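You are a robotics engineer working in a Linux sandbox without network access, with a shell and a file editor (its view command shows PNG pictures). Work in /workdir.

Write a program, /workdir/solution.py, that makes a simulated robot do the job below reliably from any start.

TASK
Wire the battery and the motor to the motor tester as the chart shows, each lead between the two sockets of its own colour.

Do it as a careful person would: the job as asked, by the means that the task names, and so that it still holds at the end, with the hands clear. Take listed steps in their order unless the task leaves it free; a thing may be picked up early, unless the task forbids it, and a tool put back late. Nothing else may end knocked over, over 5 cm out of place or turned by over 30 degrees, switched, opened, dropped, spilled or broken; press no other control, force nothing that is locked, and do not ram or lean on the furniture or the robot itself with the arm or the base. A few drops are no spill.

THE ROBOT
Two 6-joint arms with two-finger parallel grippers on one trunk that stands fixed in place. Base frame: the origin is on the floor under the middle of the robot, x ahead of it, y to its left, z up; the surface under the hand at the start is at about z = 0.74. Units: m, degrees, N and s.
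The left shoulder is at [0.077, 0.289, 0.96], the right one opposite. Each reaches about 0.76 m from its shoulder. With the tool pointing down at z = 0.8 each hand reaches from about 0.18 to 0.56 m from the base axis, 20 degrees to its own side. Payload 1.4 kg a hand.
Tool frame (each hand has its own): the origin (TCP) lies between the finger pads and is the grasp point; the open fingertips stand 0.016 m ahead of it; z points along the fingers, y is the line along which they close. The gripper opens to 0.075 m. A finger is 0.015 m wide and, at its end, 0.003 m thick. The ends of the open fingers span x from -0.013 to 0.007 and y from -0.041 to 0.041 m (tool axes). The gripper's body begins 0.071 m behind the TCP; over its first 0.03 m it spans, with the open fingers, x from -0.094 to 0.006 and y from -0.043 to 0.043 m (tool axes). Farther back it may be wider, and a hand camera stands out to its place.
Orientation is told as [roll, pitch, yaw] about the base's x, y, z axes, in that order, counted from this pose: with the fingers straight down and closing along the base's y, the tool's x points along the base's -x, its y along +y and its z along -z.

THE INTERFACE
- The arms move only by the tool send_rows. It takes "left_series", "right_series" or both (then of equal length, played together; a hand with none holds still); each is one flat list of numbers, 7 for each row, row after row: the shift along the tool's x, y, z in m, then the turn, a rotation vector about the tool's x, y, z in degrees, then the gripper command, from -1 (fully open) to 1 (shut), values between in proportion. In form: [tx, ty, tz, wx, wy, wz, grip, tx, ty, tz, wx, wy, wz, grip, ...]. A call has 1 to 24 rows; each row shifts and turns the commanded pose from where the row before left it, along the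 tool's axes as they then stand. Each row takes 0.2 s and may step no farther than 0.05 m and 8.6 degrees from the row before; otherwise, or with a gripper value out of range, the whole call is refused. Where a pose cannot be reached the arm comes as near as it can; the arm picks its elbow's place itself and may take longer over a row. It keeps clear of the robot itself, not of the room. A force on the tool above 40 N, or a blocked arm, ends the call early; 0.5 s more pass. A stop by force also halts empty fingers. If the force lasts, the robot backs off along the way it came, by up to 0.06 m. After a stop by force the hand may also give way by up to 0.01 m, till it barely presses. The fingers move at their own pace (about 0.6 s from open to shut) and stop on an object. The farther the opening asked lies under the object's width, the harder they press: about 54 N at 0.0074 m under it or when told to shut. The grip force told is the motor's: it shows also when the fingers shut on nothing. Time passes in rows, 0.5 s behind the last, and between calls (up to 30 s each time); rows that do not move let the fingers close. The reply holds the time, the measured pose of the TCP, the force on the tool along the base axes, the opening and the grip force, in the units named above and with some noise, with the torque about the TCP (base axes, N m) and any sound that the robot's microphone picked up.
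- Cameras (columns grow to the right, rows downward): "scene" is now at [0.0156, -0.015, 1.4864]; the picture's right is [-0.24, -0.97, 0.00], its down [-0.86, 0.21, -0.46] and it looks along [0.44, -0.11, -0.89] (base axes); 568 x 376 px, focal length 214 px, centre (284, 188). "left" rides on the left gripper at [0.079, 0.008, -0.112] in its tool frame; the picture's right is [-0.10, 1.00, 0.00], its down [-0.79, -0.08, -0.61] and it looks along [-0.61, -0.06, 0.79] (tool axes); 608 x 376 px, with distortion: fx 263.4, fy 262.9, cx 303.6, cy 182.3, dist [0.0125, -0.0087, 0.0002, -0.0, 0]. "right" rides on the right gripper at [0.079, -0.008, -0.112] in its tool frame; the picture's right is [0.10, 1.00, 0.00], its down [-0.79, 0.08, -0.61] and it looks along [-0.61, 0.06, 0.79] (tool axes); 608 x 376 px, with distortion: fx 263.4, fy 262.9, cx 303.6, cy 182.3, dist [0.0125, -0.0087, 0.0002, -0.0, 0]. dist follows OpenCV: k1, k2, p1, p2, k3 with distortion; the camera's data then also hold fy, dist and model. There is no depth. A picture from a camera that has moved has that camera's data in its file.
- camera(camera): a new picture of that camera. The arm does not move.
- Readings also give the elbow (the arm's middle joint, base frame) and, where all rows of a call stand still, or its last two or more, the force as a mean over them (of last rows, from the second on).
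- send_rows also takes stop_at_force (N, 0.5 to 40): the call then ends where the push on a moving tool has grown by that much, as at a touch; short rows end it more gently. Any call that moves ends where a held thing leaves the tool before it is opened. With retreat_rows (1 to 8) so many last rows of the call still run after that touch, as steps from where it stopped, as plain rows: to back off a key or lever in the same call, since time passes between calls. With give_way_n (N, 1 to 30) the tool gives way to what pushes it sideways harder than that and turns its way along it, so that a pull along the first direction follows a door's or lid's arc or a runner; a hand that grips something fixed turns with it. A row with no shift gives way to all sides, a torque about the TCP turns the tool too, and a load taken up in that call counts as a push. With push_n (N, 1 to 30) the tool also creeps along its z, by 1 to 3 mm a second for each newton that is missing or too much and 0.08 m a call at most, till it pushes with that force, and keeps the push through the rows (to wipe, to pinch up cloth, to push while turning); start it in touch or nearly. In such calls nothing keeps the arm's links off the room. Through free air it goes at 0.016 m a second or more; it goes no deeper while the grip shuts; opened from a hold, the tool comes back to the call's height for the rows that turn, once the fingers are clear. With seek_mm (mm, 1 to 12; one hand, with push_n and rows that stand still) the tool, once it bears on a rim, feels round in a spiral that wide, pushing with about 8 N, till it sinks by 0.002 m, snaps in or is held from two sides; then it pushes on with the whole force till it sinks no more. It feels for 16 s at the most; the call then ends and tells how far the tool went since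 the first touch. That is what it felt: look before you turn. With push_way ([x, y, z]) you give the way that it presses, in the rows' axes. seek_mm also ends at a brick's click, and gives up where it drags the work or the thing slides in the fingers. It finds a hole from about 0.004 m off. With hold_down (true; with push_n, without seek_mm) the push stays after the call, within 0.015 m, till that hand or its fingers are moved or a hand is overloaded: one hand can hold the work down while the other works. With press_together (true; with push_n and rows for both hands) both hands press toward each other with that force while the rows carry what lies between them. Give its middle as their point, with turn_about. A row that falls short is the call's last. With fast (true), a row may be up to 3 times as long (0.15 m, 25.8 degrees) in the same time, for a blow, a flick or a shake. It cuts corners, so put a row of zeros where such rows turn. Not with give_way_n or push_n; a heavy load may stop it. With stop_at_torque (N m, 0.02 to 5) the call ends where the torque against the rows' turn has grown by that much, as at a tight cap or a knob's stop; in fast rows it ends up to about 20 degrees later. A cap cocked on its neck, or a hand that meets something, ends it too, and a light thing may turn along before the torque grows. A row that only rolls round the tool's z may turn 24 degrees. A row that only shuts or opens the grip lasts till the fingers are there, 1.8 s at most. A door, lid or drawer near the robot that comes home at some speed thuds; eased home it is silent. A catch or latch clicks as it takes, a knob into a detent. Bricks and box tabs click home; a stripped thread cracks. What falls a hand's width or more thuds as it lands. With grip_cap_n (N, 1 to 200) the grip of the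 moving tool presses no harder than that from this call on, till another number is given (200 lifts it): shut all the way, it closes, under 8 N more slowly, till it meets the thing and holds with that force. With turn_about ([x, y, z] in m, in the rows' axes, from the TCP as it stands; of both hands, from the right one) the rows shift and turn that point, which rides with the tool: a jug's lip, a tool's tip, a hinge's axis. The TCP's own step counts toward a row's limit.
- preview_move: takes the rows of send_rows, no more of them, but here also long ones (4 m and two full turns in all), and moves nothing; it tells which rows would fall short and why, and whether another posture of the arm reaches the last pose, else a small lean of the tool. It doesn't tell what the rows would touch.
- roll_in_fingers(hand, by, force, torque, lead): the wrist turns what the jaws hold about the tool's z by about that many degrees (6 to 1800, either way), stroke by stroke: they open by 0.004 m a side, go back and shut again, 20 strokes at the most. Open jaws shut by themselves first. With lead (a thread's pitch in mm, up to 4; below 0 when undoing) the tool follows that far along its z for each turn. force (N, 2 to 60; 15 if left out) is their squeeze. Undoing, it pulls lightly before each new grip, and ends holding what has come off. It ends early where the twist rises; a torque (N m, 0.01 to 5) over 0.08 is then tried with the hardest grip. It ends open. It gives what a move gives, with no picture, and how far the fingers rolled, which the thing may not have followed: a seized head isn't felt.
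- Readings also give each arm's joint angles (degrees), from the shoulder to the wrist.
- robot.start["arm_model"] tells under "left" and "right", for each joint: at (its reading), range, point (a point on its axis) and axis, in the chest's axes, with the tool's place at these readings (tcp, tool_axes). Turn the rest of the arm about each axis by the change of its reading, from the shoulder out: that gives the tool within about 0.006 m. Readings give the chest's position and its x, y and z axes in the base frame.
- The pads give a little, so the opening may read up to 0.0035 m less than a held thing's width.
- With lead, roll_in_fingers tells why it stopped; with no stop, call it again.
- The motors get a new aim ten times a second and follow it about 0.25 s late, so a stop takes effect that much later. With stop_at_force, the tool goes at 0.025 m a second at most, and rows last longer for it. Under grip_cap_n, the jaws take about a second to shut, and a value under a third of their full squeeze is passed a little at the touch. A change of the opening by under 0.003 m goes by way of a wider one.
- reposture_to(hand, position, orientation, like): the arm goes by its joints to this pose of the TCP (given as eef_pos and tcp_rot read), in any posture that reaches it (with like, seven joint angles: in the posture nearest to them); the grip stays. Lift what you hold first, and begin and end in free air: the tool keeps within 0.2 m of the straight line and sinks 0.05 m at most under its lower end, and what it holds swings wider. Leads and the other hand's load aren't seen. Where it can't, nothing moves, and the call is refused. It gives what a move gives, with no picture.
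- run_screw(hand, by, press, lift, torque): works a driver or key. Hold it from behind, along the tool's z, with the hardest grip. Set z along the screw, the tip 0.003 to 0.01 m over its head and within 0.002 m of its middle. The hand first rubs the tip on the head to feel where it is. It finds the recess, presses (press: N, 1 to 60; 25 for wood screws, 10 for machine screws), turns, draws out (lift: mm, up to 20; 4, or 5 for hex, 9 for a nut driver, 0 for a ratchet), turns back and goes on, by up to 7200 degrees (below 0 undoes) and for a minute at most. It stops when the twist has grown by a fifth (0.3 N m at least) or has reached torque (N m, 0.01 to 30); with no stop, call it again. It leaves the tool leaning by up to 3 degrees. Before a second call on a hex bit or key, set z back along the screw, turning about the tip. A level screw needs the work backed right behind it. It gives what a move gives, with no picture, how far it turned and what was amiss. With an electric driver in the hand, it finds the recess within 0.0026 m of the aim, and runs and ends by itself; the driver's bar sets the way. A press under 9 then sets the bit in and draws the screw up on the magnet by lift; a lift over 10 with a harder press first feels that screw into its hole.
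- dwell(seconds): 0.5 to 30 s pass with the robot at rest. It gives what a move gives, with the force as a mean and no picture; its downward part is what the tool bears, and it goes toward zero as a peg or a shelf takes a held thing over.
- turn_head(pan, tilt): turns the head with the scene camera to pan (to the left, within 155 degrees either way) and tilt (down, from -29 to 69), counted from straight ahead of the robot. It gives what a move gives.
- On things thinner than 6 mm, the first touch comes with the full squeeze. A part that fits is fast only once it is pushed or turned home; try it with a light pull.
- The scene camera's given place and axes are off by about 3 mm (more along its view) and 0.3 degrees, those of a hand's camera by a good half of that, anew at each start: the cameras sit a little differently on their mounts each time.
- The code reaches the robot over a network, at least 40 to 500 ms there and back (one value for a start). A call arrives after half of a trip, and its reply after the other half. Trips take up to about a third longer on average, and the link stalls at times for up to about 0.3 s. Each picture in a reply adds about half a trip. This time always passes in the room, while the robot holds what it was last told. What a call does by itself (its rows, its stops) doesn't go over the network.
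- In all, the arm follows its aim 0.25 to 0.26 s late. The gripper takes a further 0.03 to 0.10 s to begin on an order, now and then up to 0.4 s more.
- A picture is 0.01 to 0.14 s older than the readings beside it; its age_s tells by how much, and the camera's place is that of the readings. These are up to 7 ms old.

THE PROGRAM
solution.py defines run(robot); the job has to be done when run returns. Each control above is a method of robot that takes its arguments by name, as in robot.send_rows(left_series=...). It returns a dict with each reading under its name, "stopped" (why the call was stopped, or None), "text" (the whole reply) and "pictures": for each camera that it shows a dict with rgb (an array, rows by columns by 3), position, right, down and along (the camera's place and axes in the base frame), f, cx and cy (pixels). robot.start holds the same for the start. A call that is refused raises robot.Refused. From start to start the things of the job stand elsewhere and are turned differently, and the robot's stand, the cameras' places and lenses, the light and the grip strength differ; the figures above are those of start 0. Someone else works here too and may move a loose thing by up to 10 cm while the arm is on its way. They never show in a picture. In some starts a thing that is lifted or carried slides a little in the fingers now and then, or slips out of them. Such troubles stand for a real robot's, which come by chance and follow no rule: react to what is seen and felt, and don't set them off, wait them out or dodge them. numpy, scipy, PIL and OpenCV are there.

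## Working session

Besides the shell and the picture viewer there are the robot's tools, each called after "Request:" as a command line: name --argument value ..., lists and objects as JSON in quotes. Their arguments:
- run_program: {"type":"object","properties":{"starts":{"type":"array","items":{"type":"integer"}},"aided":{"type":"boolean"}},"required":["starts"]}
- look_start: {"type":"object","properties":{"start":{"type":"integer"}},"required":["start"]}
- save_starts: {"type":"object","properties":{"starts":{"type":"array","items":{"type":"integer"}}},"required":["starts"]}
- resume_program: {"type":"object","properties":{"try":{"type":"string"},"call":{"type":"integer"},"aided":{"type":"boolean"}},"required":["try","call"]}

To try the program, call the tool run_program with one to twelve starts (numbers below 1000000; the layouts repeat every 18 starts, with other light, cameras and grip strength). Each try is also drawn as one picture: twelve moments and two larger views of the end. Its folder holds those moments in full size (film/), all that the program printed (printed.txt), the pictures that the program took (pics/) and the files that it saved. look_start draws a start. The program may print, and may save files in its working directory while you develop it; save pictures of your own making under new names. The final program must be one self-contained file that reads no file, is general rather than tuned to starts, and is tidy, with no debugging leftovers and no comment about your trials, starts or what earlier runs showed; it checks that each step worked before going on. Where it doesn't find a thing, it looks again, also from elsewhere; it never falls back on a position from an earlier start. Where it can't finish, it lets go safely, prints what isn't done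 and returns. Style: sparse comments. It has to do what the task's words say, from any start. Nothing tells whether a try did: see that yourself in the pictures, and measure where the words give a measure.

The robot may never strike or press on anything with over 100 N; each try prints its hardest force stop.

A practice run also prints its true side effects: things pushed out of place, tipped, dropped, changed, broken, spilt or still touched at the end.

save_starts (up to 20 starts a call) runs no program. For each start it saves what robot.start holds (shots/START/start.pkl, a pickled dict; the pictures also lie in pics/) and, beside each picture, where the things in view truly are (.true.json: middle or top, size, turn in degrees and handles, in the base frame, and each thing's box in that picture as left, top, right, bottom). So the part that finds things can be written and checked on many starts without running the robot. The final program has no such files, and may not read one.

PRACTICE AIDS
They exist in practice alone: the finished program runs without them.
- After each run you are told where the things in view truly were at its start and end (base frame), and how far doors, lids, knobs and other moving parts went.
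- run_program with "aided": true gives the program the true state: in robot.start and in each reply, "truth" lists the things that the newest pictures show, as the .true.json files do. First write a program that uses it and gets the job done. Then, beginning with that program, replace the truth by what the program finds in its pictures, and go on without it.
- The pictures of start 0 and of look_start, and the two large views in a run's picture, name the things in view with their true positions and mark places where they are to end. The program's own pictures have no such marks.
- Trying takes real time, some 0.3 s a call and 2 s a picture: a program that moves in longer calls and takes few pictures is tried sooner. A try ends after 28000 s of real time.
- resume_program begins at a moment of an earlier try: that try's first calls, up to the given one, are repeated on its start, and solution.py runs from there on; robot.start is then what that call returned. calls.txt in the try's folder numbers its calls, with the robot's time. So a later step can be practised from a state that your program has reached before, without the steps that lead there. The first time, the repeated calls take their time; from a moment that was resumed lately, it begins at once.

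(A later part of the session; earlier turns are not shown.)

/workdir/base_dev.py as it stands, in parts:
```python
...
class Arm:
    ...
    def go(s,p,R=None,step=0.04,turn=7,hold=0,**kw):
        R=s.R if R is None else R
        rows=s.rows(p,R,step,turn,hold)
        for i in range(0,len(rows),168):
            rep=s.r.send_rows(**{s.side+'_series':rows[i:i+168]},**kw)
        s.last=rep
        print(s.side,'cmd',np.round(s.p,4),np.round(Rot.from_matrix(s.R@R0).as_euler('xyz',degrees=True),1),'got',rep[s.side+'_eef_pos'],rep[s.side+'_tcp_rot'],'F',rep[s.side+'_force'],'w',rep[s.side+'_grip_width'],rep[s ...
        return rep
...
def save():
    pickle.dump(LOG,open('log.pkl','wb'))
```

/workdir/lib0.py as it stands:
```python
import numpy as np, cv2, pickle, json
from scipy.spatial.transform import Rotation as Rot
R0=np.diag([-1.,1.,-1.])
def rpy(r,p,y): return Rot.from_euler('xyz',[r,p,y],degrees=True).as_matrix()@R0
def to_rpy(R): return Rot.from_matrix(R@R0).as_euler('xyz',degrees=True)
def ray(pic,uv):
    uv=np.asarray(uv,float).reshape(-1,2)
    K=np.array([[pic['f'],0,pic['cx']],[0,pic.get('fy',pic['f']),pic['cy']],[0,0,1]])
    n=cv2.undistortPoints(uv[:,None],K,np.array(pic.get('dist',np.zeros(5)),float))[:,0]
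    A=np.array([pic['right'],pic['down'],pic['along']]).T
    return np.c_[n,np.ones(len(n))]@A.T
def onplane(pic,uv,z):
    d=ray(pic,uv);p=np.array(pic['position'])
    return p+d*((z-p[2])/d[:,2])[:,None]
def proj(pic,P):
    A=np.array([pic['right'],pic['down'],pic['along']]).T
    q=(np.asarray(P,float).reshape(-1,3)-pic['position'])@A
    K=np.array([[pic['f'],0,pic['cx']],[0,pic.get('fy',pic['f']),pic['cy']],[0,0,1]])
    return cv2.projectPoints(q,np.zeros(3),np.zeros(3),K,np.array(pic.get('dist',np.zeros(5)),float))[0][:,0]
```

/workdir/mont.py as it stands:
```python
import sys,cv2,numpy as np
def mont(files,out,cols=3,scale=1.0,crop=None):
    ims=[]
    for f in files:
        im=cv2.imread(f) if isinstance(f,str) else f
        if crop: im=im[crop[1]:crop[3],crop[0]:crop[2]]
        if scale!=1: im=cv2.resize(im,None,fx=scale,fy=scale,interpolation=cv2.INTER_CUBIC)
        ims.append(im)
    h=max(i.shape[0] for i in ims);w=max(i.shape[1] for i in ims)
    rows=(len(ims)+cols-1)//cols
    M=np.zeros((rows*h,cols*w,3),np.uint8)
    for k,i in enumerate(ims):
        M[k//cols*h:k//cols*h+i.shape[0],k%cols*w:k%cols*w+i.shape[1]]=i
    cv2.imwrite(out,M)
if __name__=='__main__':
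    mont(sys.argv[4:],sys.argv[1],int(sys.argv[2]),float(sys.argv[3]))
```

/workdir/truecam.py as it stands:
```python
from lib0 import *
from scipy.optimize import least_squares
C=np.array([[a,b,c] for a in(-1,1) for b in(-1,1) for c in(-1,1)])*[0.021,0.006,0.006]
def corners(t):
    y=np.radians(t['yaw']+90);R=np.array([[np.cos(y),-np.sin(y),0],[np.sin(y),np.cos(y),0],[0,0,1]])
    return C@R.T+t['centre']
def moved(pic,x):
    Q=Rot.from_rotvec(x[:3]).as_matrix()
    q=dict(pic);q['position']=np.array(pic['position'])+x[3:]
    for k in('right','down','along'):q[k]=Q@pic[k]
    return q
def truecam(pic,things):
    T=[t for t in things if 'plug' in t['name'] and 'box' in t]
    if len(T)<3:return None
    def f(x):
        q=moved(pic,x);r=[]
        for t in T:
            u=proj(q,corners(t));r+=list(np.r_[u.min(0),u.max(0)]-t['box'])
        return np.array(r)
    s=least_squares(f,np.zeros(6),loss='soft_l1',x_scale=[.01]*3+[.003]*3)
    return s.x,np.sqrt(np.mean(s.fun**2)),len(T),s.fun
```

```bash
cd /workdir; python3 - <<'E'
from truecam import *
np.set_printoptions(precision=1,suppress=True,linewidth=200)
L=pickle.load(open('runs/003_start0/log.pkl','rb'))
print(L[2]['truth'][:5]); print(L[2]['pictures']['right'].keys(), L[2]['taken'])
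s=pickle.load(open(f'shots/2/start.pkl','rb'))
o=truecam(s['pictures']['left'],json.load(open(f'shots/2/pics/000_left.true.json'))['things']);print(o[3].reshape(-1,4))
E
cat runs/003_start0/printed.txt | head -30
```

```text
[{'name': 'black lead', 'centre': [0.349, 0.218, 0.743], 'corners': [[0.305, 0.237, 0.742], [0.302, 0.207, 0.742], [0.411, 0.195, 0.746], [0.41, 0.243, 0.746]], 'top_z': 0.746}, {'name': 'black plug', 'centre': [0.438, 0.244, 0.746], 'size': [0.012, 0.012, 0.042], 'yaw': -89.0, 'tilt': 90, 'foot_top_z': [0.74, 0.752]}, {'name': 'black plug', 'centre': [0.439, 0.196, 0.746], 'size': [0.012, 0.012, 0.042], 'yaw': -89.0, 'tilt': 90, 'foot_top_z': [0.74, 0.752]}, {'name': 'orange lead', 'centre': [0.321, 0.086, 0.743], 'corners': [[0.275, 0.089, 0.742], [0.364, 0.035, 0.746], [0.387, 0.078, 0.746], [0.292, 0.125, 0.742]], 'top_z': 0.746}, {'name': 'orange plug', 'centre': [0.412, 0.064, 0.746], 'size': [0.012, 0.012, 0.042], 'yaw': -118.0, 'tilt': 90, 'foot_top_z': [0.74, 0.752]}]
dict_keys(['position', 'right', 'down', 'along', 'f', 'cx', 'cy', 'fy', 'dist', 'model', 'age_s', 'rgb']) 
[[-2.1 -0.8  0.3  1.4]
 [-1.5 -1.6  0.3  0.8]
 [-0.3  2.4  2.7 -0.2]
 [-0.7  1.5  3.1 -0.1]
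 [-0.8 -0.5  1.8 -0.3]
 [-8.2 -4.2  2.3  0.2]
 [-4.  -0.7  0.   0.2]
 [-2.3 -0.4  1.3  0.1]
 [-0.5  0.   7.6  5.9]
 [-0.2 -1.3  2.3  0.6]]
left cmd [0.28 0.33 0.97] [0. 0. 0.] got [0.2799, 0.3281, 0.9704] [0.3, 0.0, 0.1] F [1.9, 0.4, 0.4] w 0.0749 0.1 None t 2.2 []
time_s: 2.2
left_eef_pos: [0.2799, 0.3281, 0.9704]
left_tcp_rot: [0.3, 0.0, 0.1]
left_force: [1.9, 0.4, 0.4]
left_moment: [0.05, 0.03, 0.04]
left_grip_width: 0.0749
left_gripper_force: 0.1
left_joint angles: [-5.9, -1.5, 0.0, 108.2, 73.2, 90.3, -5.8]
left_elbow: [0.0701, 0.3019, 1.2228]
right_eef_pos: [0.3389, -0.2034, 0.9732]
right_tcp_rot: [0.4, -0.3, 0.2]
right_force: [-0.5, 0.0, 0.5]
right_moment: [-0.03, 0.01, 0.01]
right_grip_width: 0.0748
right_gripper_force: 0.1
right_joint angles: [16.5, 13.9, 0.0, 90.4, 75.3, 89.7, 16.3]
right_elbow: [0.1425, -0.2735, 1.2158]
left joints allow a turn about the tool's z of: [120.0, -130.0]
chest position: [-0.0002, -0.0001, 0.96]
chest axes: [[1.0, 0.0, 0.0], [0.0, 1.0, 0.0], [0.0, 0.0, 1.0]]
head pan, tilt: [-13.7, 62.8]
right cmd [ 0.28 -0.35  0.97] [0. 0. 0.] got [0.2774, -0.35, 0.9724] [-0.3, 0.4, -0.2] F [-1.0, -0.7, -0.4] w 0.0748 0.0 None t 4.0 []
taken
dict_keys(['stopped', 'text', 'taken', 'truth', 'pictures'])
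right cmd [ 0.36 -0.21  0.86] [0. 0. 0.] got [0.3592, -0.2091, 0.8623] [0.3, 0.1, 0.3] F [-2.4, -0.6, 0.4] w 0.0748 0.1 None t 6.8 []
right cmd [ 0.44 -0.21  0.8 ] [0. 0. 0.] got [0.4401, -0.2088, 0.8024] [0.4, -0.4, -0.2] F [-2.6, -0.5, 1.0] w 0.0748 0.2 None t 9.2 []
right cmd [ 0.44 -0.21  0.8 ] [  0. -25.   0.] got [0.4387, -0.2098, 0.7991] [0.0, -24.3, 0.1] F [2.3, 1.5, -1.5] w 0.0748 0.1 None t 12.0 []
right cmd [ 0.46  -0.21   0.785] [  0. -25.   0.] got [0.4581, -0.2093, 0.7863] [0.0, -24.9, -0.1] F [0.2, 0.4, 0.6] w 0.0748 0.0 None t 14.2 []
right cmd [ 0.4  -0.21  0.86] [0. 0. 0.] got [0.3993, -0.2103, 0.8609] [-0.1, -0.1, 0.1] F [-2.2, -1.6, 0.0] w 0.0748 0.1 None t 16.7 []
```

```bash
cd /workdir; python3 - <<'E'
from lib0 import *
np.set_printoptions(precision=2,suppress=True,linewidth=200)
for i in range(0,18):
    s=pickle.load(open(f'shots/{i}/start.pkl','rb'))
    for c in('left','right'):
        im=s['pictures'][c]['rgb'].astype(float)
        T=json.load(open(f'shots/{i}/pics/000_{c}.true.json'))['things']
        grip=np.median(im[320:345,250:380].reshape(-1,3),0)
        top=im[:150].reshape(-1,3); g=top[(top[:,1]>top[:,0])&(top[:,1]>top[:,2]*1.05)&(top[:,1]>50)]
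        mat=np.median(g,0)
        out=''
        for col in('red','orange','yellow','blue'):
            px=[]
            for t in T:
                if t['name']==col+' plug' and 'box' in t:
                    b=np.clip(t['box'],0,1000);p=im[b[1]:b[3],b[0]:b[2]].reshape(-1,3)
                    if len(p)<10: continue
                    sat=(p.max(1)-p.min(1))
                    px.append(p[sat>=np.percentile(sat,85)])
            if px: out+=f" {col[:3]}{np.median(np.vstack(px),0).astype(int)}"
        print(i,c[0],'grip',grip.astype(int),'mat',mat.astype(int),out)
E
```

```text
0 l grip [60 61 60] mat [ 89 102  88]  red[162  55  47] ora[193  96  43] yel[201 177  49] blu[ 61  93 152]
0 r grip [57 60 59] mat [ 97 116 102]  red[162  48  40] ora[178  94  46] yel[223 204  61] blu[ 53  91 161]
1 l grip [65 61 58] mat [ 95 101  84]  red[182  61  51] ora[219 107  47] yel[208 173  49] blu[ 71  98 154]
1 r grip [59 54 52] mat [111 117 100]  red[191  50  41] ora[218  99  35] yel[244 201  53] blu[ 63  95 164]
2 l grip [59 57 53] mat [ 94 103  85]  red[191  65  53] ora[224 112  52] yel[230 199  54] blu[ 82 117 184]
2 r grip [42 41 36] mat [ 96 106  87]  red[184  49  38] ora[204  95  32] yel[219 187  44] blu[ 65  97 153]
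3 l grip [65 62 59] mat [ 94 100  84]  red[176  65  56] ora[222 108  51] yel[245 210  66] blu[ 76 112 182]
3 r grip [56 57 57] mat [ 97 113  99]  red[160  48  41] ora[195  98  37] yel[220 200  56] blu[ 57  98 173]
4 l grip [59 56 52] mat [91 98 80]  red[201  76  66] ora[242 119  51] yel[213 178  53] blu[ 78 112 178]
4 r grip [50 48 48] mat [100 110  97]  red[188  57  49] ora[229 117  57] yel[225 192  60] blu[ 66 103 180]
5 l grip [57 57 54] mat [85 95 80]  red[162  61  52] ora[198 101  51] yel[190 164  46] blu[ 73 100 148]
5 r grip [49 51 49] mat [84 98 86]  red[152  47  40] ora[175  88  37] yel[211 189  51] blu[ 51  88 156]
6 l grip [53 50 46] mat [88 95 77]  red[186  65  54] ora[200  99  40] yel[207 173  44] blu[ 58  84 127]
6 r grip [73 68 61] mat [130 136 110]  red[193  78  62] ora[236 105  28] yel[243 198  39] blu[ 55  93 157]
7 l grip [52 53 51] mat [76 87 73]  red[172  60  52] ora[182  90  40] yel[179 157  54] blu[ 59  94 156]
7 r grip [56 55 52] mat [101 114  95]  red[188  64  54] ora[213  99  31] yel[214 184  48] blu[ 65 105 177]
8 l grip [59 55 51] mat [108 114  96]  red[197  76  65] ora[249 129  64] yel[230 193  59] blu[ 90 118 175]
8 r grip [39 37 34] mat [ 96 106  89]  red[152  45  36] ora[210  99  34] yel[230 194  52] blu[ 58  91 156]
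9 l grip [56 54 50] mat [ 93 103  85]  red[182  65  55] ora[209 106  47] yel[252 225  63] blu[ 67 101 163]
9 r grip [47 47 45] mat [ 94 106  91]  red[162  50  43] ora[189  88  28] yel[219 191  45] blu[ 55  91 158]
10 l grip [59 61 60] mat [85 99 86]  red[162  55  48] ora[187  93  39] yel[225 200  50] blu[ 55  86 145]
10 r grip [56 58 57] mat [ 87 103  89]  red[151  47  40] ora[174  83  28] yel[216 193  46] blu[ 48  80 140]
11 l grip [58 56 51] mat [ 92 100  83]  red[192  70  60] ora[210 106  54] yel[189 159  41] blu[ 66  95 150]
11 r grip [36 36 34] mat [119 132 111]  red[188  72  63] yel[232 196  32] blu[ 66  98 159]
12 l grip [36 35 33] mat [79 87 72]  red[159  50  40] ora[181  87  38] yel[189 160  39] blu[ 54  79 122]
12 r grip [47 51 50] mat [78 96 84]  red[127  43  37] ora[146  77  35] yel[195 180  44] blu[ 43  76 137]
13 l grip [47 41 37] mat [68 69 54]  red[161  48  38] ora[173  75  30] yel[173 134  35] blu[ 56  74 114]
13 r grip [67 63 61] mat [108 117 101]  red[198  55  44] ora[209  98  45] yel[245 202  57] blu[ 62  98 173]
14 l grip [52 53 48] mat [83 94 76]  red[155  51  41] ora[171  85  36] yel[178 154  39] blu[ 56  88 139]
14 r grip [58 55 49] mat [ 98 107  85]  red[155  48  37] ora[184  83  25] yel[232 196  49] blu[ 61  96 154]
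15 l grip [30 29 24] mat [65 70 55]  red[128  45  36] ora[166  80  33] yel[159 136  43] blu[94 47 38]
15 r grip [41 39 34] mat [83 90 71]  red[168  46  35] ora[186  85  26] yel[189 156  34] blu[114  52  47]
16 l grip [63 62 57] mat [89 98 81]  red[160  61  52] ora[189  94  45] yel[209 184  55] blu[ 65  98 156]
16 r grip [61 59 54] mat [112 123 101]  red[184  55  44] ora[206  99  41] yel[243 212  60] blu[ 64  99 161]
17 l grip [32 30 26] mat [75 80 65]  red[185  63  53] ora[166  79  34] yel[190 159  40] blu[ 64  87 126]
17 r grip [57 52 48] mat [100 106  86]  red[190  55  44] ora[175  79  34] yel[233 191  45] blu[ 70 100 160]
```

```bash
cd /workdir; python3 - <<'E'
from mont import *
r=lambda n:cv2.rotate(cv2.imread(f'runs/003_start0/pics/{n}.png'),cv2.ROTATE_180)
mont([r('021_right')[230:340,10:170],r('012_right')[230:340,0:160],r('031_left')[235:345,100:260],r('031_left')[245:355,400:560]],'v/a.png',2,5.5)
E
python3 - <<'E'
from lib0 import *
np.set_printoptions(precision=4,suppress=True,linewidth=200)
for i in range(4):
  s=pickle.load(open(f'shots/{i}/start.pkl','rb'))
  for h in('left','right'):
    p=s['pictures'][h];m=s['arm_model'][h];R=rpy(*s[h+'_tcp_rot'])
    print(h,R.T@(p['position']-s[h+'_eef_pos']),R.T@p['right'],R.T@p['down'],R.T@p['along'],p['f'],p['cx'],p['cy'],p['dist'])
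E
```

```text
left [ 0.0796  0.0073 -0.1112] [-0.0974  0.9953  0.0008] [-0.7867 -0.0765 -0.6126] [-0.6097 -0.0603  0.7904] 263.4 303.6 182.3 [ 0.0125 -0.0087  0.0002 -0.      0.    ]
right [ 0.0785 -0.0072 -0.1126] [0.0981 0.9952 0.001 ] [-0.7868  0.0781 -0.6122] [-0.6094  0.0591  0.7907] 263.4 303.6 182.3 [ 0.0125 -0.0087  0.0002 -0.      0.    ]
left [ 0.0798  0.0078 -0.1108] [-0.0973  0.9952  0.0008] [-0.7872 -0.0765 -0.612 ] [-0.6089 -0.0602  0.7909] 263.4 303.6 182.3 [ 0.0125 -0.0087  0.0002 -0.      0.    ]
right [ 0.0784 -0.0074 -0.1124] [0.0968 0.9953 0.0012] [-0.7866  0.0772 -0.6126] [-0.6099  0.0582  0.7904] 263.4 303.6 182.3 [ 0.0125 -0.0087  0.0002 -0.      0.    ]
left [ 0.0783  0.0076 -0.111 ] [-0.0977  0.9952  0.0012] [-0.7866 -0.0765 -0.6128] [-0.6098 -0.0609  0.7902] 263.4 303.6 182.3 [ 0.0125 -0.0087  0.0002 -0.      0.    ]
right [ 0.0795 -0.0078 -0.1122] [0.0955 0.9954 0.0012] [-0.7874  0.0763 -0.6118] [-0.6091  0.0575  0.791 ] 263.4 303.6 182.3 [ 0.0125 -0.0087  0.0002 -0.      0.    ]
left [ 0.0789  0.0087 -0.1112] [-0.098   0.9952 -0.0015] [-0.7869 -0.0784 -0.6121] [-0.6093 -0.0588  0.7909] 263.4 303.6 182.3 [ 0.0125 -0.0087  0.0002 -0.      0.    ]
right [ 0.0787 -0.0081 -0.1121] [ 0.0982  0.9951 -0.0018] [-0.7876  0.0767 -0.6115] [-0.6084  0.0615  0.7912] 263.4 303.6 182.3 [ 0.0125 -0.0087  0.0002 -0.      0.    ]
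```

View /workdir/v/a.png

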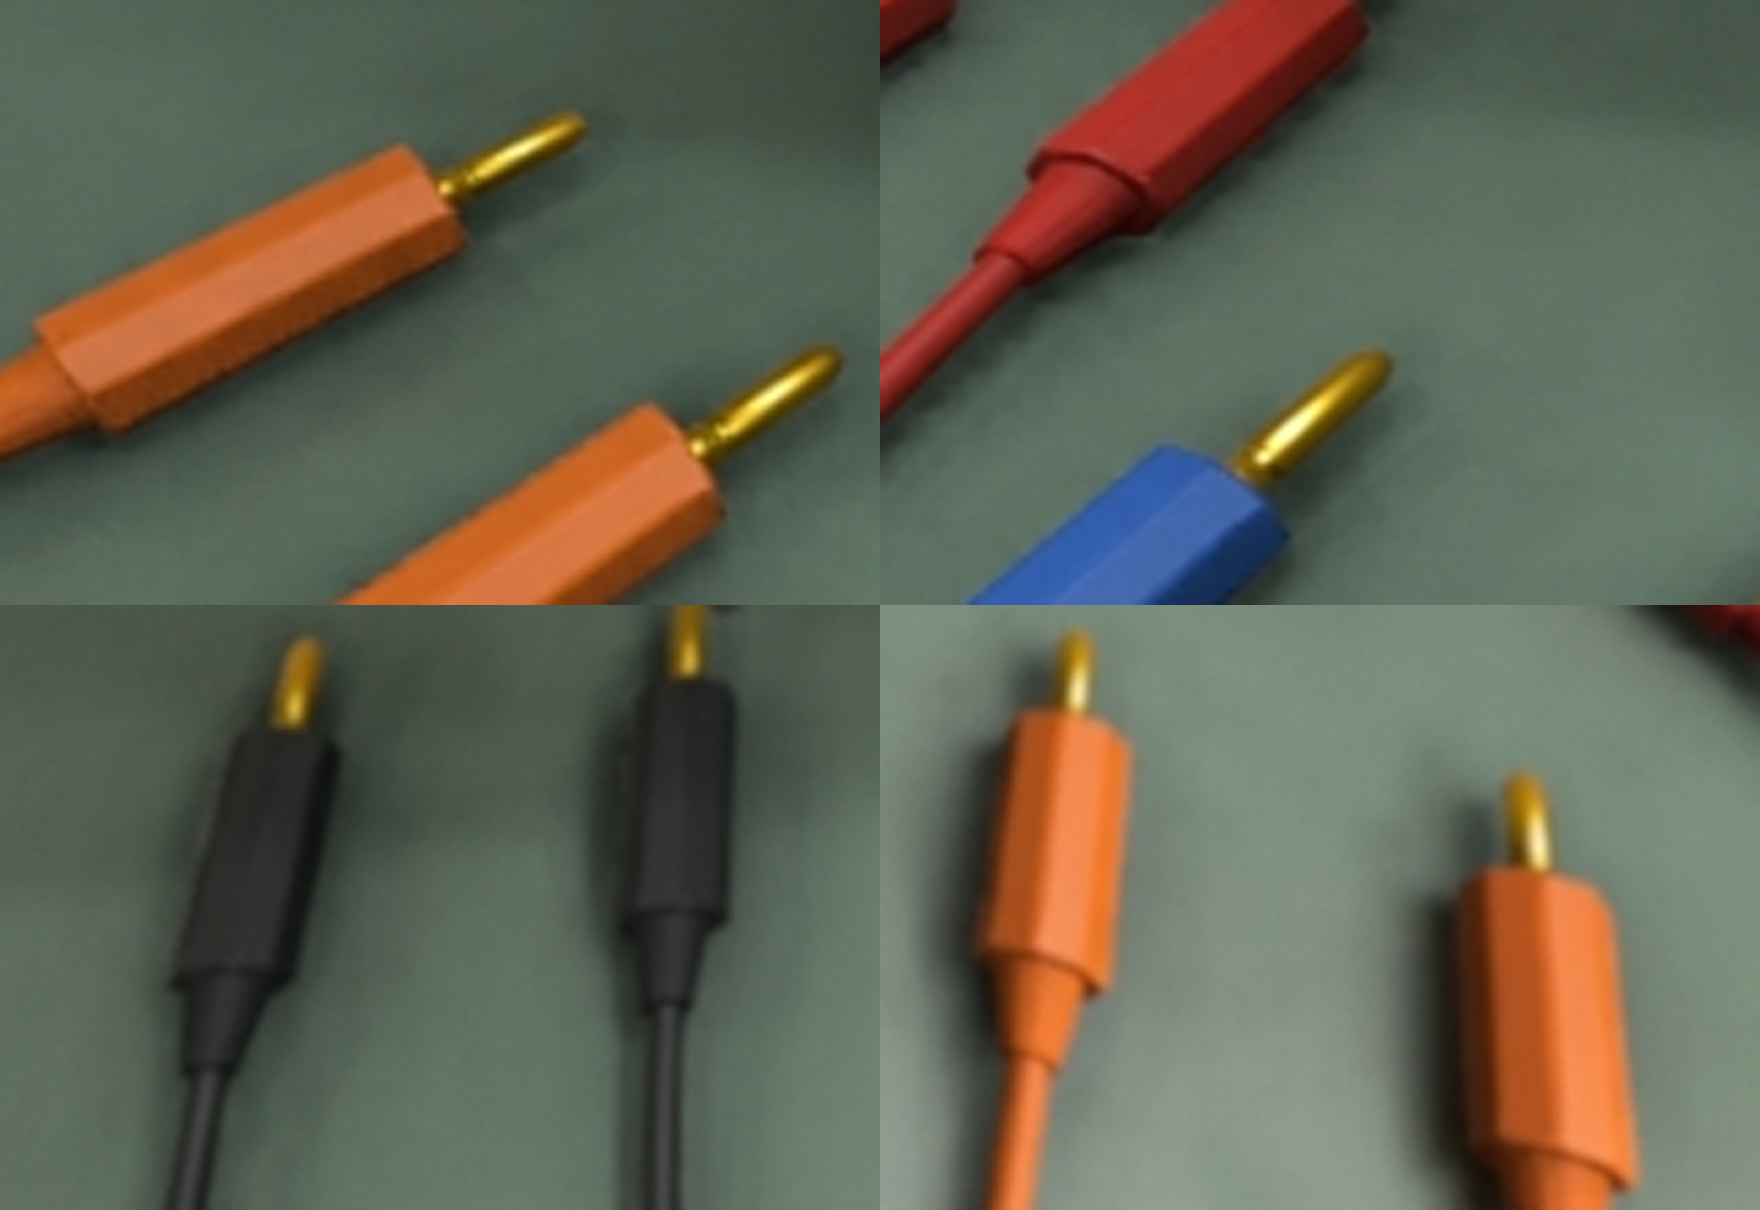

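```bash
cd /workdir; cat > vis.py <<'E'
import numpy as np, cv2
from scipy.spatial.transform import Rotation as Rot
from scipy.optimize import least_squares
TABLE=0.74
HUE={'red':4.,'orange':21.,'yellow':51.,'blue':218.,'gold':44.}
COLOURS=('red','black','blue','yellow','orange')
def unit(v): return v/np.linalg.norm(v,axis=-1,keepdims=True)
def ramp(x,a,b): return np.clip((x-a)/(b-a),0,1)
def rotv(v): return cv2.Rodrigues(np.asarray(v,float))[0]

class Cam:
    def __init__(s,pic):
        s.p=np.array(pic['position'],float)
        u,_,vt=np.linalg.svd(np.array([pic['right'],pic['down'],pic['along']],float).T)
        s.A=u@vt
        s.f=np.array([pic['f'],pic.get('fy',pic['f'])]);s.c=np.array([pic['cx'],pic['cy']])
        s.k=np.array(pic.get('dist',np.zeros(5)),float)
    def at(s,p,A):
        c=object.__new__(Cam);c.__dict__=dict(s.__dict__);c.p=p;c.A=A;return c
    def px(s,P):
        q=(P-s.p)@s.A
        n=q[...,:2]/np.maximum(q[...,2:],1e-3)
        r=np.minimum((n*n).sum(-1,keepdims=True),2.5)
        return n*(1+s.k[0]*r+s.k[1]*r*r)*s.f+s.c
    def ray(s,uv):
        m=(np.asarray(uv,float)-s.c)/s.f;n=m
        for _ in range(3):
            r=(n*n).sum(-1,keepdims=True);n=m/(1+s.k[0]*r+s.k[1]*r*r)
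        return unit(np.concatenate([n,np.ones_like(n[...,:1])],-1)@s.A.T)
    def on_level(s,uv,z):
        d=s.ray(uv);return s.p+d*((z-s.p[2])/d[...,2:])

def balance(rgb):
    im=rgb.astype(np.float32)
    sm=cv2.blur(im,(5,5))[::3,::3].reshape(-1,3)+1
    lg=np.log(sm[:,[0,2]]/sm[:,1:2]);ok=sm[:,1]>50
    c=np.array([-0.11,-0.16])
    green=ok&(lg.sum(1)<-0.14)&(lg[:,0]<0.02)&(lg.min(1)>-0.4)
    if green.sum()<200: return im,100.
    c=np.median(lg[green],0)
    level=np.median(sm[green,1])
    return im*np.exp([-0.15-c[0],0,-0.135-c[1]]).astype(np.float32),level

def maps(rgb):
    im,level=balance(rgb)
    sm=cv2.GaussianBlur(im,(0,0),0.6)
    r,g,b=sm[...,0],sm[...,1],sm[...,2]
    hi=sm.max(2);sat=(hi-sm.min(2))/(hi+8)
    hue=np.degrees(np.arctan2(1.732*(g-b),2*r-g-b))
    strong=ramp(sat,0.3,0.55)
    M={'red':strong*ramp(hue,-30,-15)*ramp(hue,15,10),
       'orange':strong*ramp(hue,10,15)*ramp(hue,36,30),
       'yellow':strong*ramp(hue,36,44)*ramp(hue,75,62),
       'gold':ramp(sat,0.25,0.5)*ramp(hue,28,36)*ramp(hue,80,62),
       'blue':ramp(sat,0.25,0.48)*ramp(hue,-175,-160)*ramp(hue,-105,-120)}
    green=(g-(r+b)/2)/(g+8)
    w=(ramp(green,0.06,0.1)*ramp(sat,0.3,0.22)).astype(np.float32)
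    mat=(cv2.GaussianBlur(g*w,(0,0),12)+0.01*level)/(cv2.GaussianBlur(w,(0,0),12)+0.01)
    M['black']=ramp(g/mat,0.85,0.6)*ramp(green,0.13,0.06)*ramp(sat,0.35,0.22)
    return im,{k:v.astype(np.float32) for k,v in M.items()}

def sample(im,uv,border=0):
    uv=np.asarray(uv,np.float32);sh=uv.shape[:-1]
    m=uv.reshape(-1,sh[-1],2)
    return cv2.remap(im,m,None,cv2.INTER_LINEAR,borderMode=cv2.BORDER_CONSTANT,borderValue=border).reshape(sh+im.shape[2:])

GEO=dict(rear=-0.021,front=0.007,tip=0.021,boot=-0.033,rb0=0.0045,rb1=0.0028,rp=0.002,flat=0.006)
def frame(yaw,pitch=0.,roll=0.):
    return Rot.from_euler('xyz',[roll,pitch,yaw]).as_matrix()
def outline(cam,c,R,G=GEO):
    """Outline points of a plug in its own axes, their outward normals in the picture and whether they belong to the pin."""
    a=(np.arange(8)+0.5)*np.pi/4;rad=G['flat']/np.cos(np.pi/8)
    V=np.array([[x,rad*np.cos(t),rad*np.sin(t)] for x in(G['rear'],G['front']) for t in a])
    uv=cam.px(c+V@R.T)
    hull=cv2.convexHull(uv.astype(np.float32),returnPoints=False)[:,0]
    eye=R.T@(cam.p-c);side=unit(np.array([0,-eye[2],eye[1]]))
    P=[];N=[];K=[]
    def edge(p,q,inner,kind,ends=0.12):
        u,v,w=cam.px(c+np.array([p,q,inner])@R.T)
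        L=np.linalg.norm(v-u)
        if L<1.5:return
        n=np.array([v[1]-u[1],u[0]-v[0]])/L
        n*=np.sign(n@(u-w))
        k=int(np.clip(L/3,1,10))
        for t in (np.arange(k)+0.5)/k:
            P.append(p+(q-p)*t);N.append(n);K.append(kind)
    for i,j in zip(hull,np.roll(hull,1)):
        mid=(V[i]+V[j])/2
        if V[i][0]==V[j][0] and abs(mid@side)<(G['rb0']+0.0005 if V[i][0]<0 else 0.0):continue
        edge(V[i],V[j],V.mean(0),0 if V[i][0]!=V[j][0] else (1 if V[i][0]>0 else 2))
    X=np.array([1.,0,0]);up=np.cross(X,side);up*=np.sign(up@eye)
    cot=lambda x:(eye[0]-x)/(eye@up)
    for sg in(1,-1):
        hide=max(0,cot(G['rear']))*0.0045
        x0=G['rear']-0.002-hide;f=(x0-G['rear'])/(G['boot']-G['rear'])
        if f<0.8:edge(X*x0+sg*side*(G['rb0']+f*(G['rb1']-G['rb0'])),X*(G['boot']+0.001)+sg*side*G['rb1'],X*G['boot'],3)
        x0=G['front']+0.001+max(0,-cot(G['front']))*0.006
        if x0<G['tip']-0.005:edge(X*x0+sg*side*G['rp'],X*(G['tip']-0.004)+sg*side*G['rp'],X*x0,4)
    b=X*(G['tip']-0.0015);view=unit(b-eye);out=unit(X-view*(X@view))
    for t in(-0.4,0,0.4):
        q=b+0.0015*(out*np.cos(t)+side*np.sin(t))
        u,w=cam.px(c+np.array([q,b])@R.T)
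        P.append(q);N.append(unit(u-w));K.append(5)
    return np.array(P),np.array(N),np.array(K)

def edges(im,member,uv,n,reach,inside=1.8):
    t=np.arange(-reach-3,reach+3.01,0.5)
    pts=uv[:,None]+t[None,:,None]*n[:,None]
    col=sample(im,pts);m=member(pts)
    k=int(round(inside*2))
    g=np.linalg.norm(np.roll(col,-1,1)-np.roll(col,1,1),axis=2)
    step=np.clip(np.roll(m,k,1)-np.roll(m,-k,1),0,1)
    sc=step**2*np.sqrt(g)*np.exp(-0.5*(t/(reach+1))**2)*(abs(t)<=reach)
    i=sc.argmax(1);r=np.arange(len(uv))
    j=np.clip(i[:,None]+np.arange(-3,4),0,len(t)-1)
    d=col[r,j[:,0]]-col[r,j[:,-1]]
    w=np.clip(((np.roll(col,1,1)-np.roll(col,-1,1))[r[:,None],j]*d[:,None]).sum(2),0,None)**2+1e-9
    off=(w*t[j]).sum(1)/w.sum(1)
    h,wd=im.shape[:2]
    ok=(uv.min(1)>4)&(uv[:,0]<wd-5)&(uv[:,1]<h-5)
    return uv+off[:,None]*n,ramp(step[r,i],0.2,0.55)*ok

def measure(im,M,cam,colour,c,R,reach,G=GEO):
    P,N,K=outline(cam,c,R,G);uv=cam.px(c+P@R.T)
    pin=K>=4
    q,w=edges(im,lambda pts:np.where(pin[:,None],sample(M['gold'],pts),sample(M[colour],pts)),uv,N,reach)
    return P,N,K,q,w

def kernel(yaw,res):
    n=int(0.04/res);y,x=np.mgrid[-n:n+1,-n:n+1]*res*1e3
    s=x*np.cos(yaw)+y*np.sin(yaw);t=abs(-x*np.sin(yaw)+y*np.cos(yaw))
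    parts=[(s>-21)&(s<7)&(t<5),(s>-31)&(s<-21)&(t<2.5),(s>12)&(s<20)&(t<1.7),
           ((s>-22)&(s<8)&(t>8.5)&(t<11.5))|((s>14)&(s<22)&(t>3.5)&(t<7))|((s>-39)&(s<-31)&(t>5)&(t<8))|((s>24)&(s<28)&(t<4))]
    return [(p/p.sum()).astype(np.float32) for p in parts]

def candidates(M,cam,colour,box,res=0.001,z=TABLE+0.006,most=4,valid=None):
    xs=np.arange(box[0],box[1],res);ys=np.arange(box[2],box[3],res)
    grid=np.stack(np.broadcast_arrays(xs[None],ys[:,None],z),-1)
    uv=cam.px(grid);m=M[colour];g=M['gold']
    if valid is not None:m=m*valid;g=g*valid
    body=sample(m,uv);gold=sample(g,uv)
    both=np.maximum(body,gold)
    best=np.full(body.shape,-9.,np.float32);arg=np.zeros(body.shape)
    for yaw in np.radians(np.arange(0,360,10)):
        kb,kc,kp,ko=kernel(yaw,res)
        f=lambda a,k:cv2.filter2D(a,-1,k,borderType=cv2.BORDER_CONSTANT)
        sc=f(body,0.6*kb+0.1*kc)+f(gold,0.3*kp)-f(both,0.7*ko)
        arg[sc>best]=yaw;best=np.maximum(best,sc)
    out=[]
    for _ in range(most):
        i,j=np.unravel_index(best.argmax(),best.shape)
        if best[i,j]<0.45:break
        out.append((float(best[i,j]),grid[i,j].copy(),arg[i,j]))
        a=np.array([np.cos(arg[i,j]),np.sin(arg[i,j])]);d=grid[...,:2]-grid[i,j,:2]
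        best[(abs(d@a+0.006)<0.026)&(abs(d@[-a[1],a[0]])<0.007)]=-9
    return out

def refine(im,M,cam,colour,c,yaw):
    x=np.array([c[0],c[1],c[2],yaw])
    z=c[2]
    for reach in(5,3,2):
        P,N,K,q,w=measure(im,M,cam,colour,x[:3],frame(x[3]),reach)
        f=lambda v:np.r_[w*((cam.px(v[:3]+P@frame(v[3]).T)-q)*N).sum(1),(v[2]-z)/0.01,(v[:2]-c[:2])/0.02]
        s=least_squares(f,x,loss='cauchy',f_scale=0.6,x_scale=[1e-3]*3+[0.02]);x=s.x
    e=((cam.px(x[:3]+P@frame(x[3]).T)-q)*N).sum(1)
    return x,float((w*(abs(e)<1)).mean())
def draw(img,cam,c,R,scale=1,col=(255,0,255)):
    P,N,K=outline(cam,c,R)
    for u in cam.px(c+P@R.T): cv2.circle(img,tuple(np.round((u+0.5)*scale-0.5).astype(int)),1,col,-1)
E
cat > t1.py <<'E'
from vis import *
import pickle,time
from mont import mont
np.set_printoptions(precision=4,suppress=True,linewidth=200)
L=pickle.load(open('runs/003_start0/log.pkl','rb'))
out=[]
for k in (1,5,6,9):
    p=list(L[k]['pictures'].values())[0];cam=Cam(p);t=time.time()
    im,M=maps(p['rgb']);img=cv2.resize(p['rgb'][...,::-1],None,fx=1.5,fy=1.5,interpolation=cv2.INTER_CUBIC)
    for col in COLOURS:
        for sc,c,yaw in candidates(M,cam,col,(0.25,0.55,-0.35,0.35)):
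            x,q=refine(im,M,cam,col,c,yaw)
            print(k,col,round(sc,2),c,round(np.degrees(yaw)),x[:3],np.degrees(x[3]).round(1),round(q,2))
            draw(img,cam,x[:3],frame(x[3]),1.5)
    print(time.time()-t)
    out.append(cv2.rotate(img,cv2.ROTATE_180))
mont(out,'v/a.png',2)
E
python3 t1.py
```

```text
1 red 0.95 [ 0.457 -0.021  0.746] 10 [ 0.4574 -0.0199  0.744 ] 5.8 0.93
1 red 0.7 [ 0.459 -0.069  0.746] 10 [ 0.4666 -0.0617  0.7333] 5.9 0.78
1 red 0.59 [0.535 0.069 0.746] 60 [0.59   0.1294 0.6939] 63.1 0.83
1 red 0.51 [ 0.425 -0.024  0.746] 180 [ 0.4462 -0.0209  0.744 ] 185.0 0.48
1 black 0.6 [ 0.421 -0.275  0.746] 170 [ 0.4218 -0.2756  0.747 ] 176.5 0.4
1 black 0.55 [ 0.434 -0.118  0.746] 160 [ 0.4352 -0.1176  0.7438] 159.5 0.2
1 black 0.51 [0.516 0.109 0.746] 210 [0.5187 0.1123 0.7469] 199.1 0.3
1 black 0.47 [ 0.435 -0.11   0.746] 190 [ 0.4341 -0.1081  0.7471] 201.9 0.19
1 blue 0.99 [ 0.394 -0.158  0.746] 350 [ 0.4067 -0.1521  0.7228] 353.0 0.82
1 blue 0.98 [ 0.402 -0.111  0.746] 350 [ 0.41   -0.1047  0.7312] 352.0 0.88
1 blue 0.49 [ 0.37  -0.108  0.746] 180 [ 0.3774 -0.1085  0.7405] 185.5 0.33
1 blue 0.49 [ 0.524 -0.194  0.746] 250 [ 0.5192 -0.1998  0.7483] 257.2 0.36
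1 yellow 1.0 [ 0.366 -0.239  0.746] 30 [ 0.3738 -0.2404  0.7294] 28.8 0.9
1 yellow 0.99 [ 0.39  -0.281  0.746] 30 [ 0.4016 -0.287   0.7255] 27.8 0.84
1 yellow 0.74 [ 0.337 -0.254  0.746] 210 [ 0.3604 -0.2479  0.7291] 209.4 0.64
1 yellow 0.74 [ 0.361 -0.296  0.746] 210 [ 0.3851 -0.3059  0.7066] 205.8 0.44
1 orange 0.73 [0.399 0.025 0.746] 340 [0.4072 0.0401 0.732 ] 334.1 0.95
1 orange 0.67 [0.423 0.066 0.746] 340 [0.433  0.0862 0.7321] 333.9 0.89
1 orange 0.6 [0.425 0.073 0.746] 320 [0.4342 0.088  0.7305] 333.8 1.0
1 orange 0.52 [0.385 0.084 0.746] 170 [0.3873 0.0927 0.7468] 152.1 0.36
3.139375925064087
5 red 0.99 [ 0.455 -0.062  0.746] 0 [ 0.4561 -0.0629  0.7443] 3.0 1.0
5 red 0.96 [ 0.453 -0.013  0.746] 0 [ 0.4537 -0.0133  0.7448] 3.7 1.0
5 red 0.61 [0.532 0.194 0.746] 240 [0.5358 0.2001 0.7459] 247.7 0.53
5 red 0.59 [ 0.537 -0.345  0.746] 0 [ 0.5365 -0.3481  0.7462] -7.1 0.33
5 black 0.91 [0.457 0.224 0.746] 0 [0.4524 0.2172 0.7513] 3.1 0.97
5 black 0.73 [0.459 0.278 0.746] 0 [0.4508 0.2648 0.7544] 4.0 0.97
5 black 0.64 [ 0.427 -0.106  0.746] 170 [ 0.4272 -0.1043  0.7474] 177.3 0.48
5 black 0.6 [0.42  0.041 0.746] 220 [0.4234 0.0431 0.7475] 223.8 0.45
5 blue 0.98 [ 0.388 -0.148  0.746] 350 [ 0.3885 -0.1487  0.7443] 349.9 0.91
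5 blue 0.95 [ 0.396 -0.101  0.746] 350 [ 0.4061 -0.1064  0.7269] 350.6 0.94
5 blue 0.5 [ 0.522 -0.046  0.746] 250 [ 0.5169 -0.0507  0.7493] 252.3 0.32
5 blue 0.47 [ 0.364 -0.096  0.746] 170 [ 0.3715 -0.0948  0.744 ] 158.7 0.35
5 yellow 0.92 [ 0.359 -0.225  0.746] 30 [ 0.365  -0.2363  0.7313] 27.3 0.84
5 yellow 0.84 [ 0.382 -0.266  0.746] 30 [ 0.3851 -0.2719  0.74  ] 27.3 0.75
5 yellow 0.7 [ 0.33  -0.239  0.746] 200 [ 0.3301 -0.231   0.7545] 201.0 0.35
5 yellow 0.6 [ 0.514 -0.222  0.746] 300 [ 0.5134 -0.2217  0.7446] 307.4 0.36
5 orange 0.97 [0.396 0.037 0.746] 330 [0.3999 0.0395 0.739 ] 331.8 0.95
5 orange 0.91 [0.422 0.081 0.746] 330 [0.4256 0.0846 0.7402] 332.0 0.97
5 orange 0.58 [ 0.518 -0.264  0.746] 300 [ 0.5207 -0.2636  0.7403] 287.9 0.39
5 orange 0.51 [ 0.519 -0.085  0.746] 100 [ 0.5178 -0.0795  0.7466] 100.6 0.36
2.969650983810425
6 red 0.99 [ 0.449 -0.063  0.746] 0 [ 0.4528 -0.0639  0.7402] 3.4 0.98
6 red 0.98 [ 0.448 -0.014  0.746] 0 [ 0.4491 -0.0141  0.7423] 4.1 0.93
6 red 0.52 [0.527 0.22  0.746] 70 [0.5715 0.2895 0.7007] 67.3 0.76
6 red 0.5 [ 0.416 -0.016  0.746] 180 [ 0.4348 -0.015   0.7421] 183.9 0.57
6 black 0.59 [ 0.545 -0.255  0.746] 280 [ 0.5472 -0.252   0.7448] 270.0 0.36
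6 black 0.52 [ 0.474 -0.094  0.746] 180 [ 0.4748 -0.0926  0.7459] 171.6 0.36
6 black 0.5 [0.545 0.134 0.746] 50 [0.5419 0.1289 0.7584] 49.1 0.56
6 black 0.49 [ 0.506 -0.165  0.746] 130 [ 0.4896 -0.1533  0.7678] 135.1 0.4
6 blue 0.82 [ 0.394 -0.101  0.746] 350 [ 0.395  -0.1036  0.7381] 350.2 0.47
6 blue 0.54 [ 0.387 -0.147  0.746] 350 [ 0.3859 -0.1485  0.7427] 350.4 0.45
6 blue 0.51 [ 0.504 -0.193  0.746] 120 [ 0.5373 -0.2267  0.7105] 111.7 0.52
6 blue 0.51 [ 0.512 -0.045  0.746] 260 [ 0.5023 -0.0513  0.755 ] 256.6 0.38
6 yellow 0.63 [ 0.508 -0.235  0.746] 110 [ 0.5439 -0.2784  0.7035] 113.3 0.52
6 orange 0.99 [0.391 0.035 0.746] 330 [0.393  0.0375 0.7396] 332.1 0.85
6 orange 0.95 [0.414 0.079 0.746] 330 [0.4179 0.0826 0.7395] 331.8 0.91
6 orange 0.47 [ 0.506 -0.254  0.746] 90 [ 0.5078 -0.2582  0.7429] 91.5 0.19
6 orange 0.46 [0.385 0.093 0.746] 160 [0.3879 0.088  0.7448] 170.3 0.32
2.9256536960601807
9 red 0.89 [ 0.45  -0.037  0.746] 0 [ 0.4482 -0.0362  0.7475] 4.0 0.97
9 red 0.86 [ 0.455 -0.088  0.746] 0 [ 0.4546 -0.0872  0.7468] 4.0 0.97
9 red 0.51 [ 0.418 -0.039  0.746] 180 [ 0.4297 -0.0386  0.7461] 182.8 0.57
9 red 0.46 [ 0.423 -0.089  0.746] 180 [ 0.4325 -0.0883  0.7467] 179.0 0.5
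9 black 0.93 [0.436 0.189 0.746] 0 [0.4408 0.1896 0.7384] 1.6 1.0
9 black 0.86 [0.43  0.235 0.746] 0 [0.4478 0.2448 0.7205] 2.1 0.9
9 black 0.5 [ 0.542 -0.238  0.746] 260 [ 0.5413 -0.2358  0.7457] 270.2 0.16
9 black 0.49 [0.546 0.328 0.746] 90 [0.5398 0.3494 0.7457] -30.2 0.09
9 blue 0.84 [ 0.401 -0.131  0.746] 350 [ 0.401  -0.1319  0.7449] 351.2 0.97
9 blue 0.49 [ 0.537 -0.265  0.746] 300 [ 0.5379 -0.2666  0.7419] 303.8 0.44
9 blue 0.45 [ 0.53  -0.267  0.746] 270 [ 0.5357 -0.2643  0.7449] 306.6 0.27
9 yellow 0.73 [ 0.524 -0.116  0.746] 300 [ 0.5255 -0.1176  0.7437] 304.3 0.47
9 yellow 0.65 [ 0.532 -0.289  0.746] 300 [ 0.5318 -0.289   0.7449] 276.0 0.15
9 yellow 0.46 [ 0.534 -0.134  0.746] 300 [ 0.5795 -0.1793  0.6979] 298.8 0.79
9 orange 0.98 [0.392 0.013 0.746] 330 [0.397  0.0059 0.7358] 331.7 0.97
9 orange 0.68 [0.41  0.057 0.746] 330 [0.4188 0.0519 0.7361] 331.6 0.64
9 orange 0.63 [ 0.531 -0.159  0.746] 300 [ 0.5817 -0.2213  0.698 ] 297.1 0.82
9 orange 0.49 [0.382 0.073 0.746] 150 [0.3974 0.0657 0.74  ] 143.1 0.47
2.935580253601074
```

View /workdir/v/a.png

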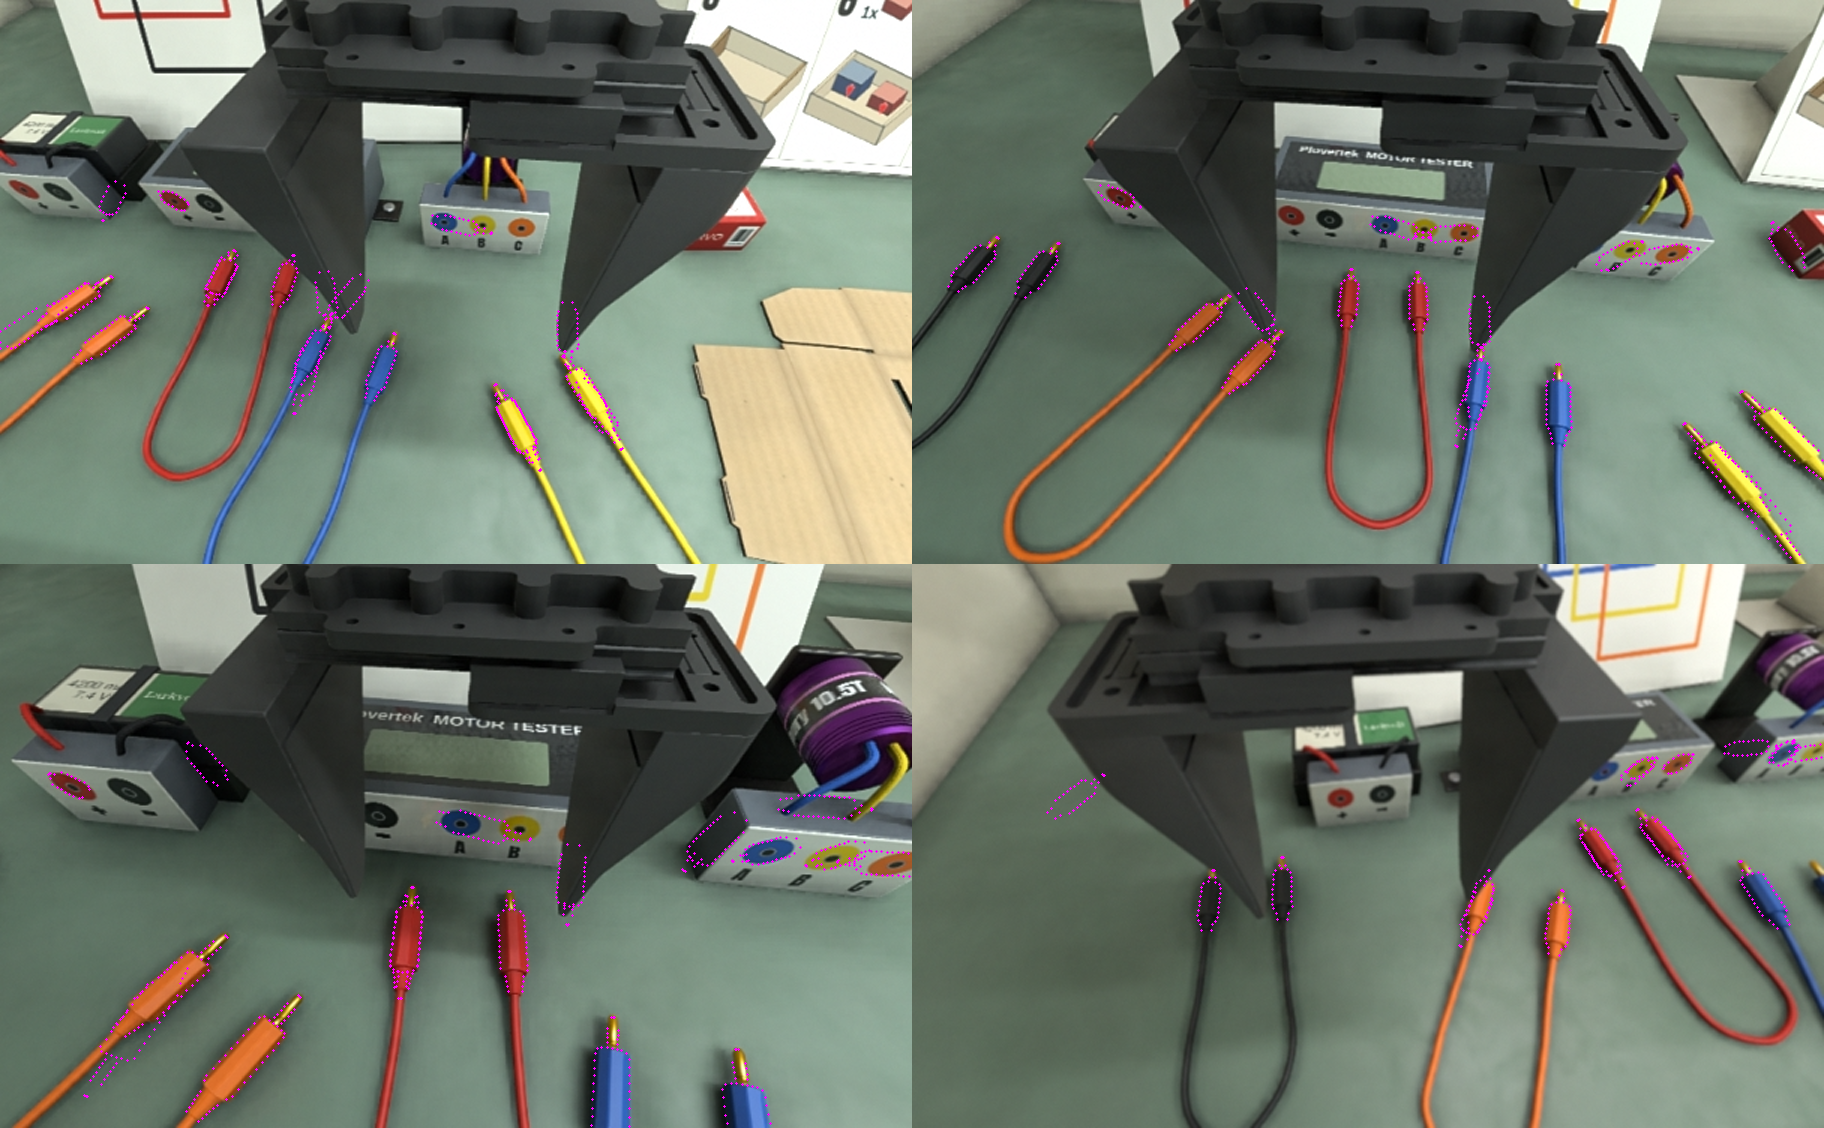

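```bash
cd /workdir; cat base_dev.py > solution.py; cat >> solution.py <<'E'
def run(robot):
    L=Arm(robot,'left');A=Arm(robot,'right')
    rng=np.random.default_rng(1)
    pl=np.array([t['centre'] for t in robot.start['truth'] if 'plug' in t['name']])
    yc=pl[:,1].mean()
    def shot(a):
        rep=a.shot();rep['move']=a.last;rep['cmd']=(a.p.copy(),a.R.copy())
    for a,o,sg in((A,L,-1),(L,A,1)):
        o.go([0.28,-sg*0.33,0.97],rpy(0,0,0))
        p0=np.array([0.43,yc+sg*0.04,0.86]);R=rpy(0,-15,0)
        a.go(p0,R);shot(a)
        for k in range(6):
            for s in(1,-1):
                d=np.zeros(6);d[k]=s
                a.go(p0+d[:3]*0.02,Rot.from_rotvec(d[3:]*10,degrees=True).as_matrix()@R)
                a.go(p0,R);shot(a)
        for k in range(20):
            a.go([rng.uniform(0.37,0.44),yc+sg*rng.uniform(-0.08,0.2),rng.uniform(0.80,0.9)],rpy(rng.uniform(-8,8),rng.uniform(-30,5),rng.uniform(-30,30)));shot(a)
        a.go([0.3,sg*0.3,0.95],rpy(0,0,0))
    L.go([0.36,0.14,0.92],rpy(-35,0,-90) if 0 else Rot.from_euler('z',-90,degrees=True).as_matrix()@rpy(0,-40,0))
    A.go([0.35,-0.02,0.87],rpy(0,0,0));shot(L);shot(A)
    for g in(0,0.5,0.68,1):
        A.grip=g;A.go(A.p,hold=3);shot(A)
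    shot(L)
    A.go([0.35,-0.02,0.87],rpy(0,0,90));shot(L)
    A.grip=-1;A.go(A.p,hold=3);shot(L)
    save()
E
```

```text
(no output)
```

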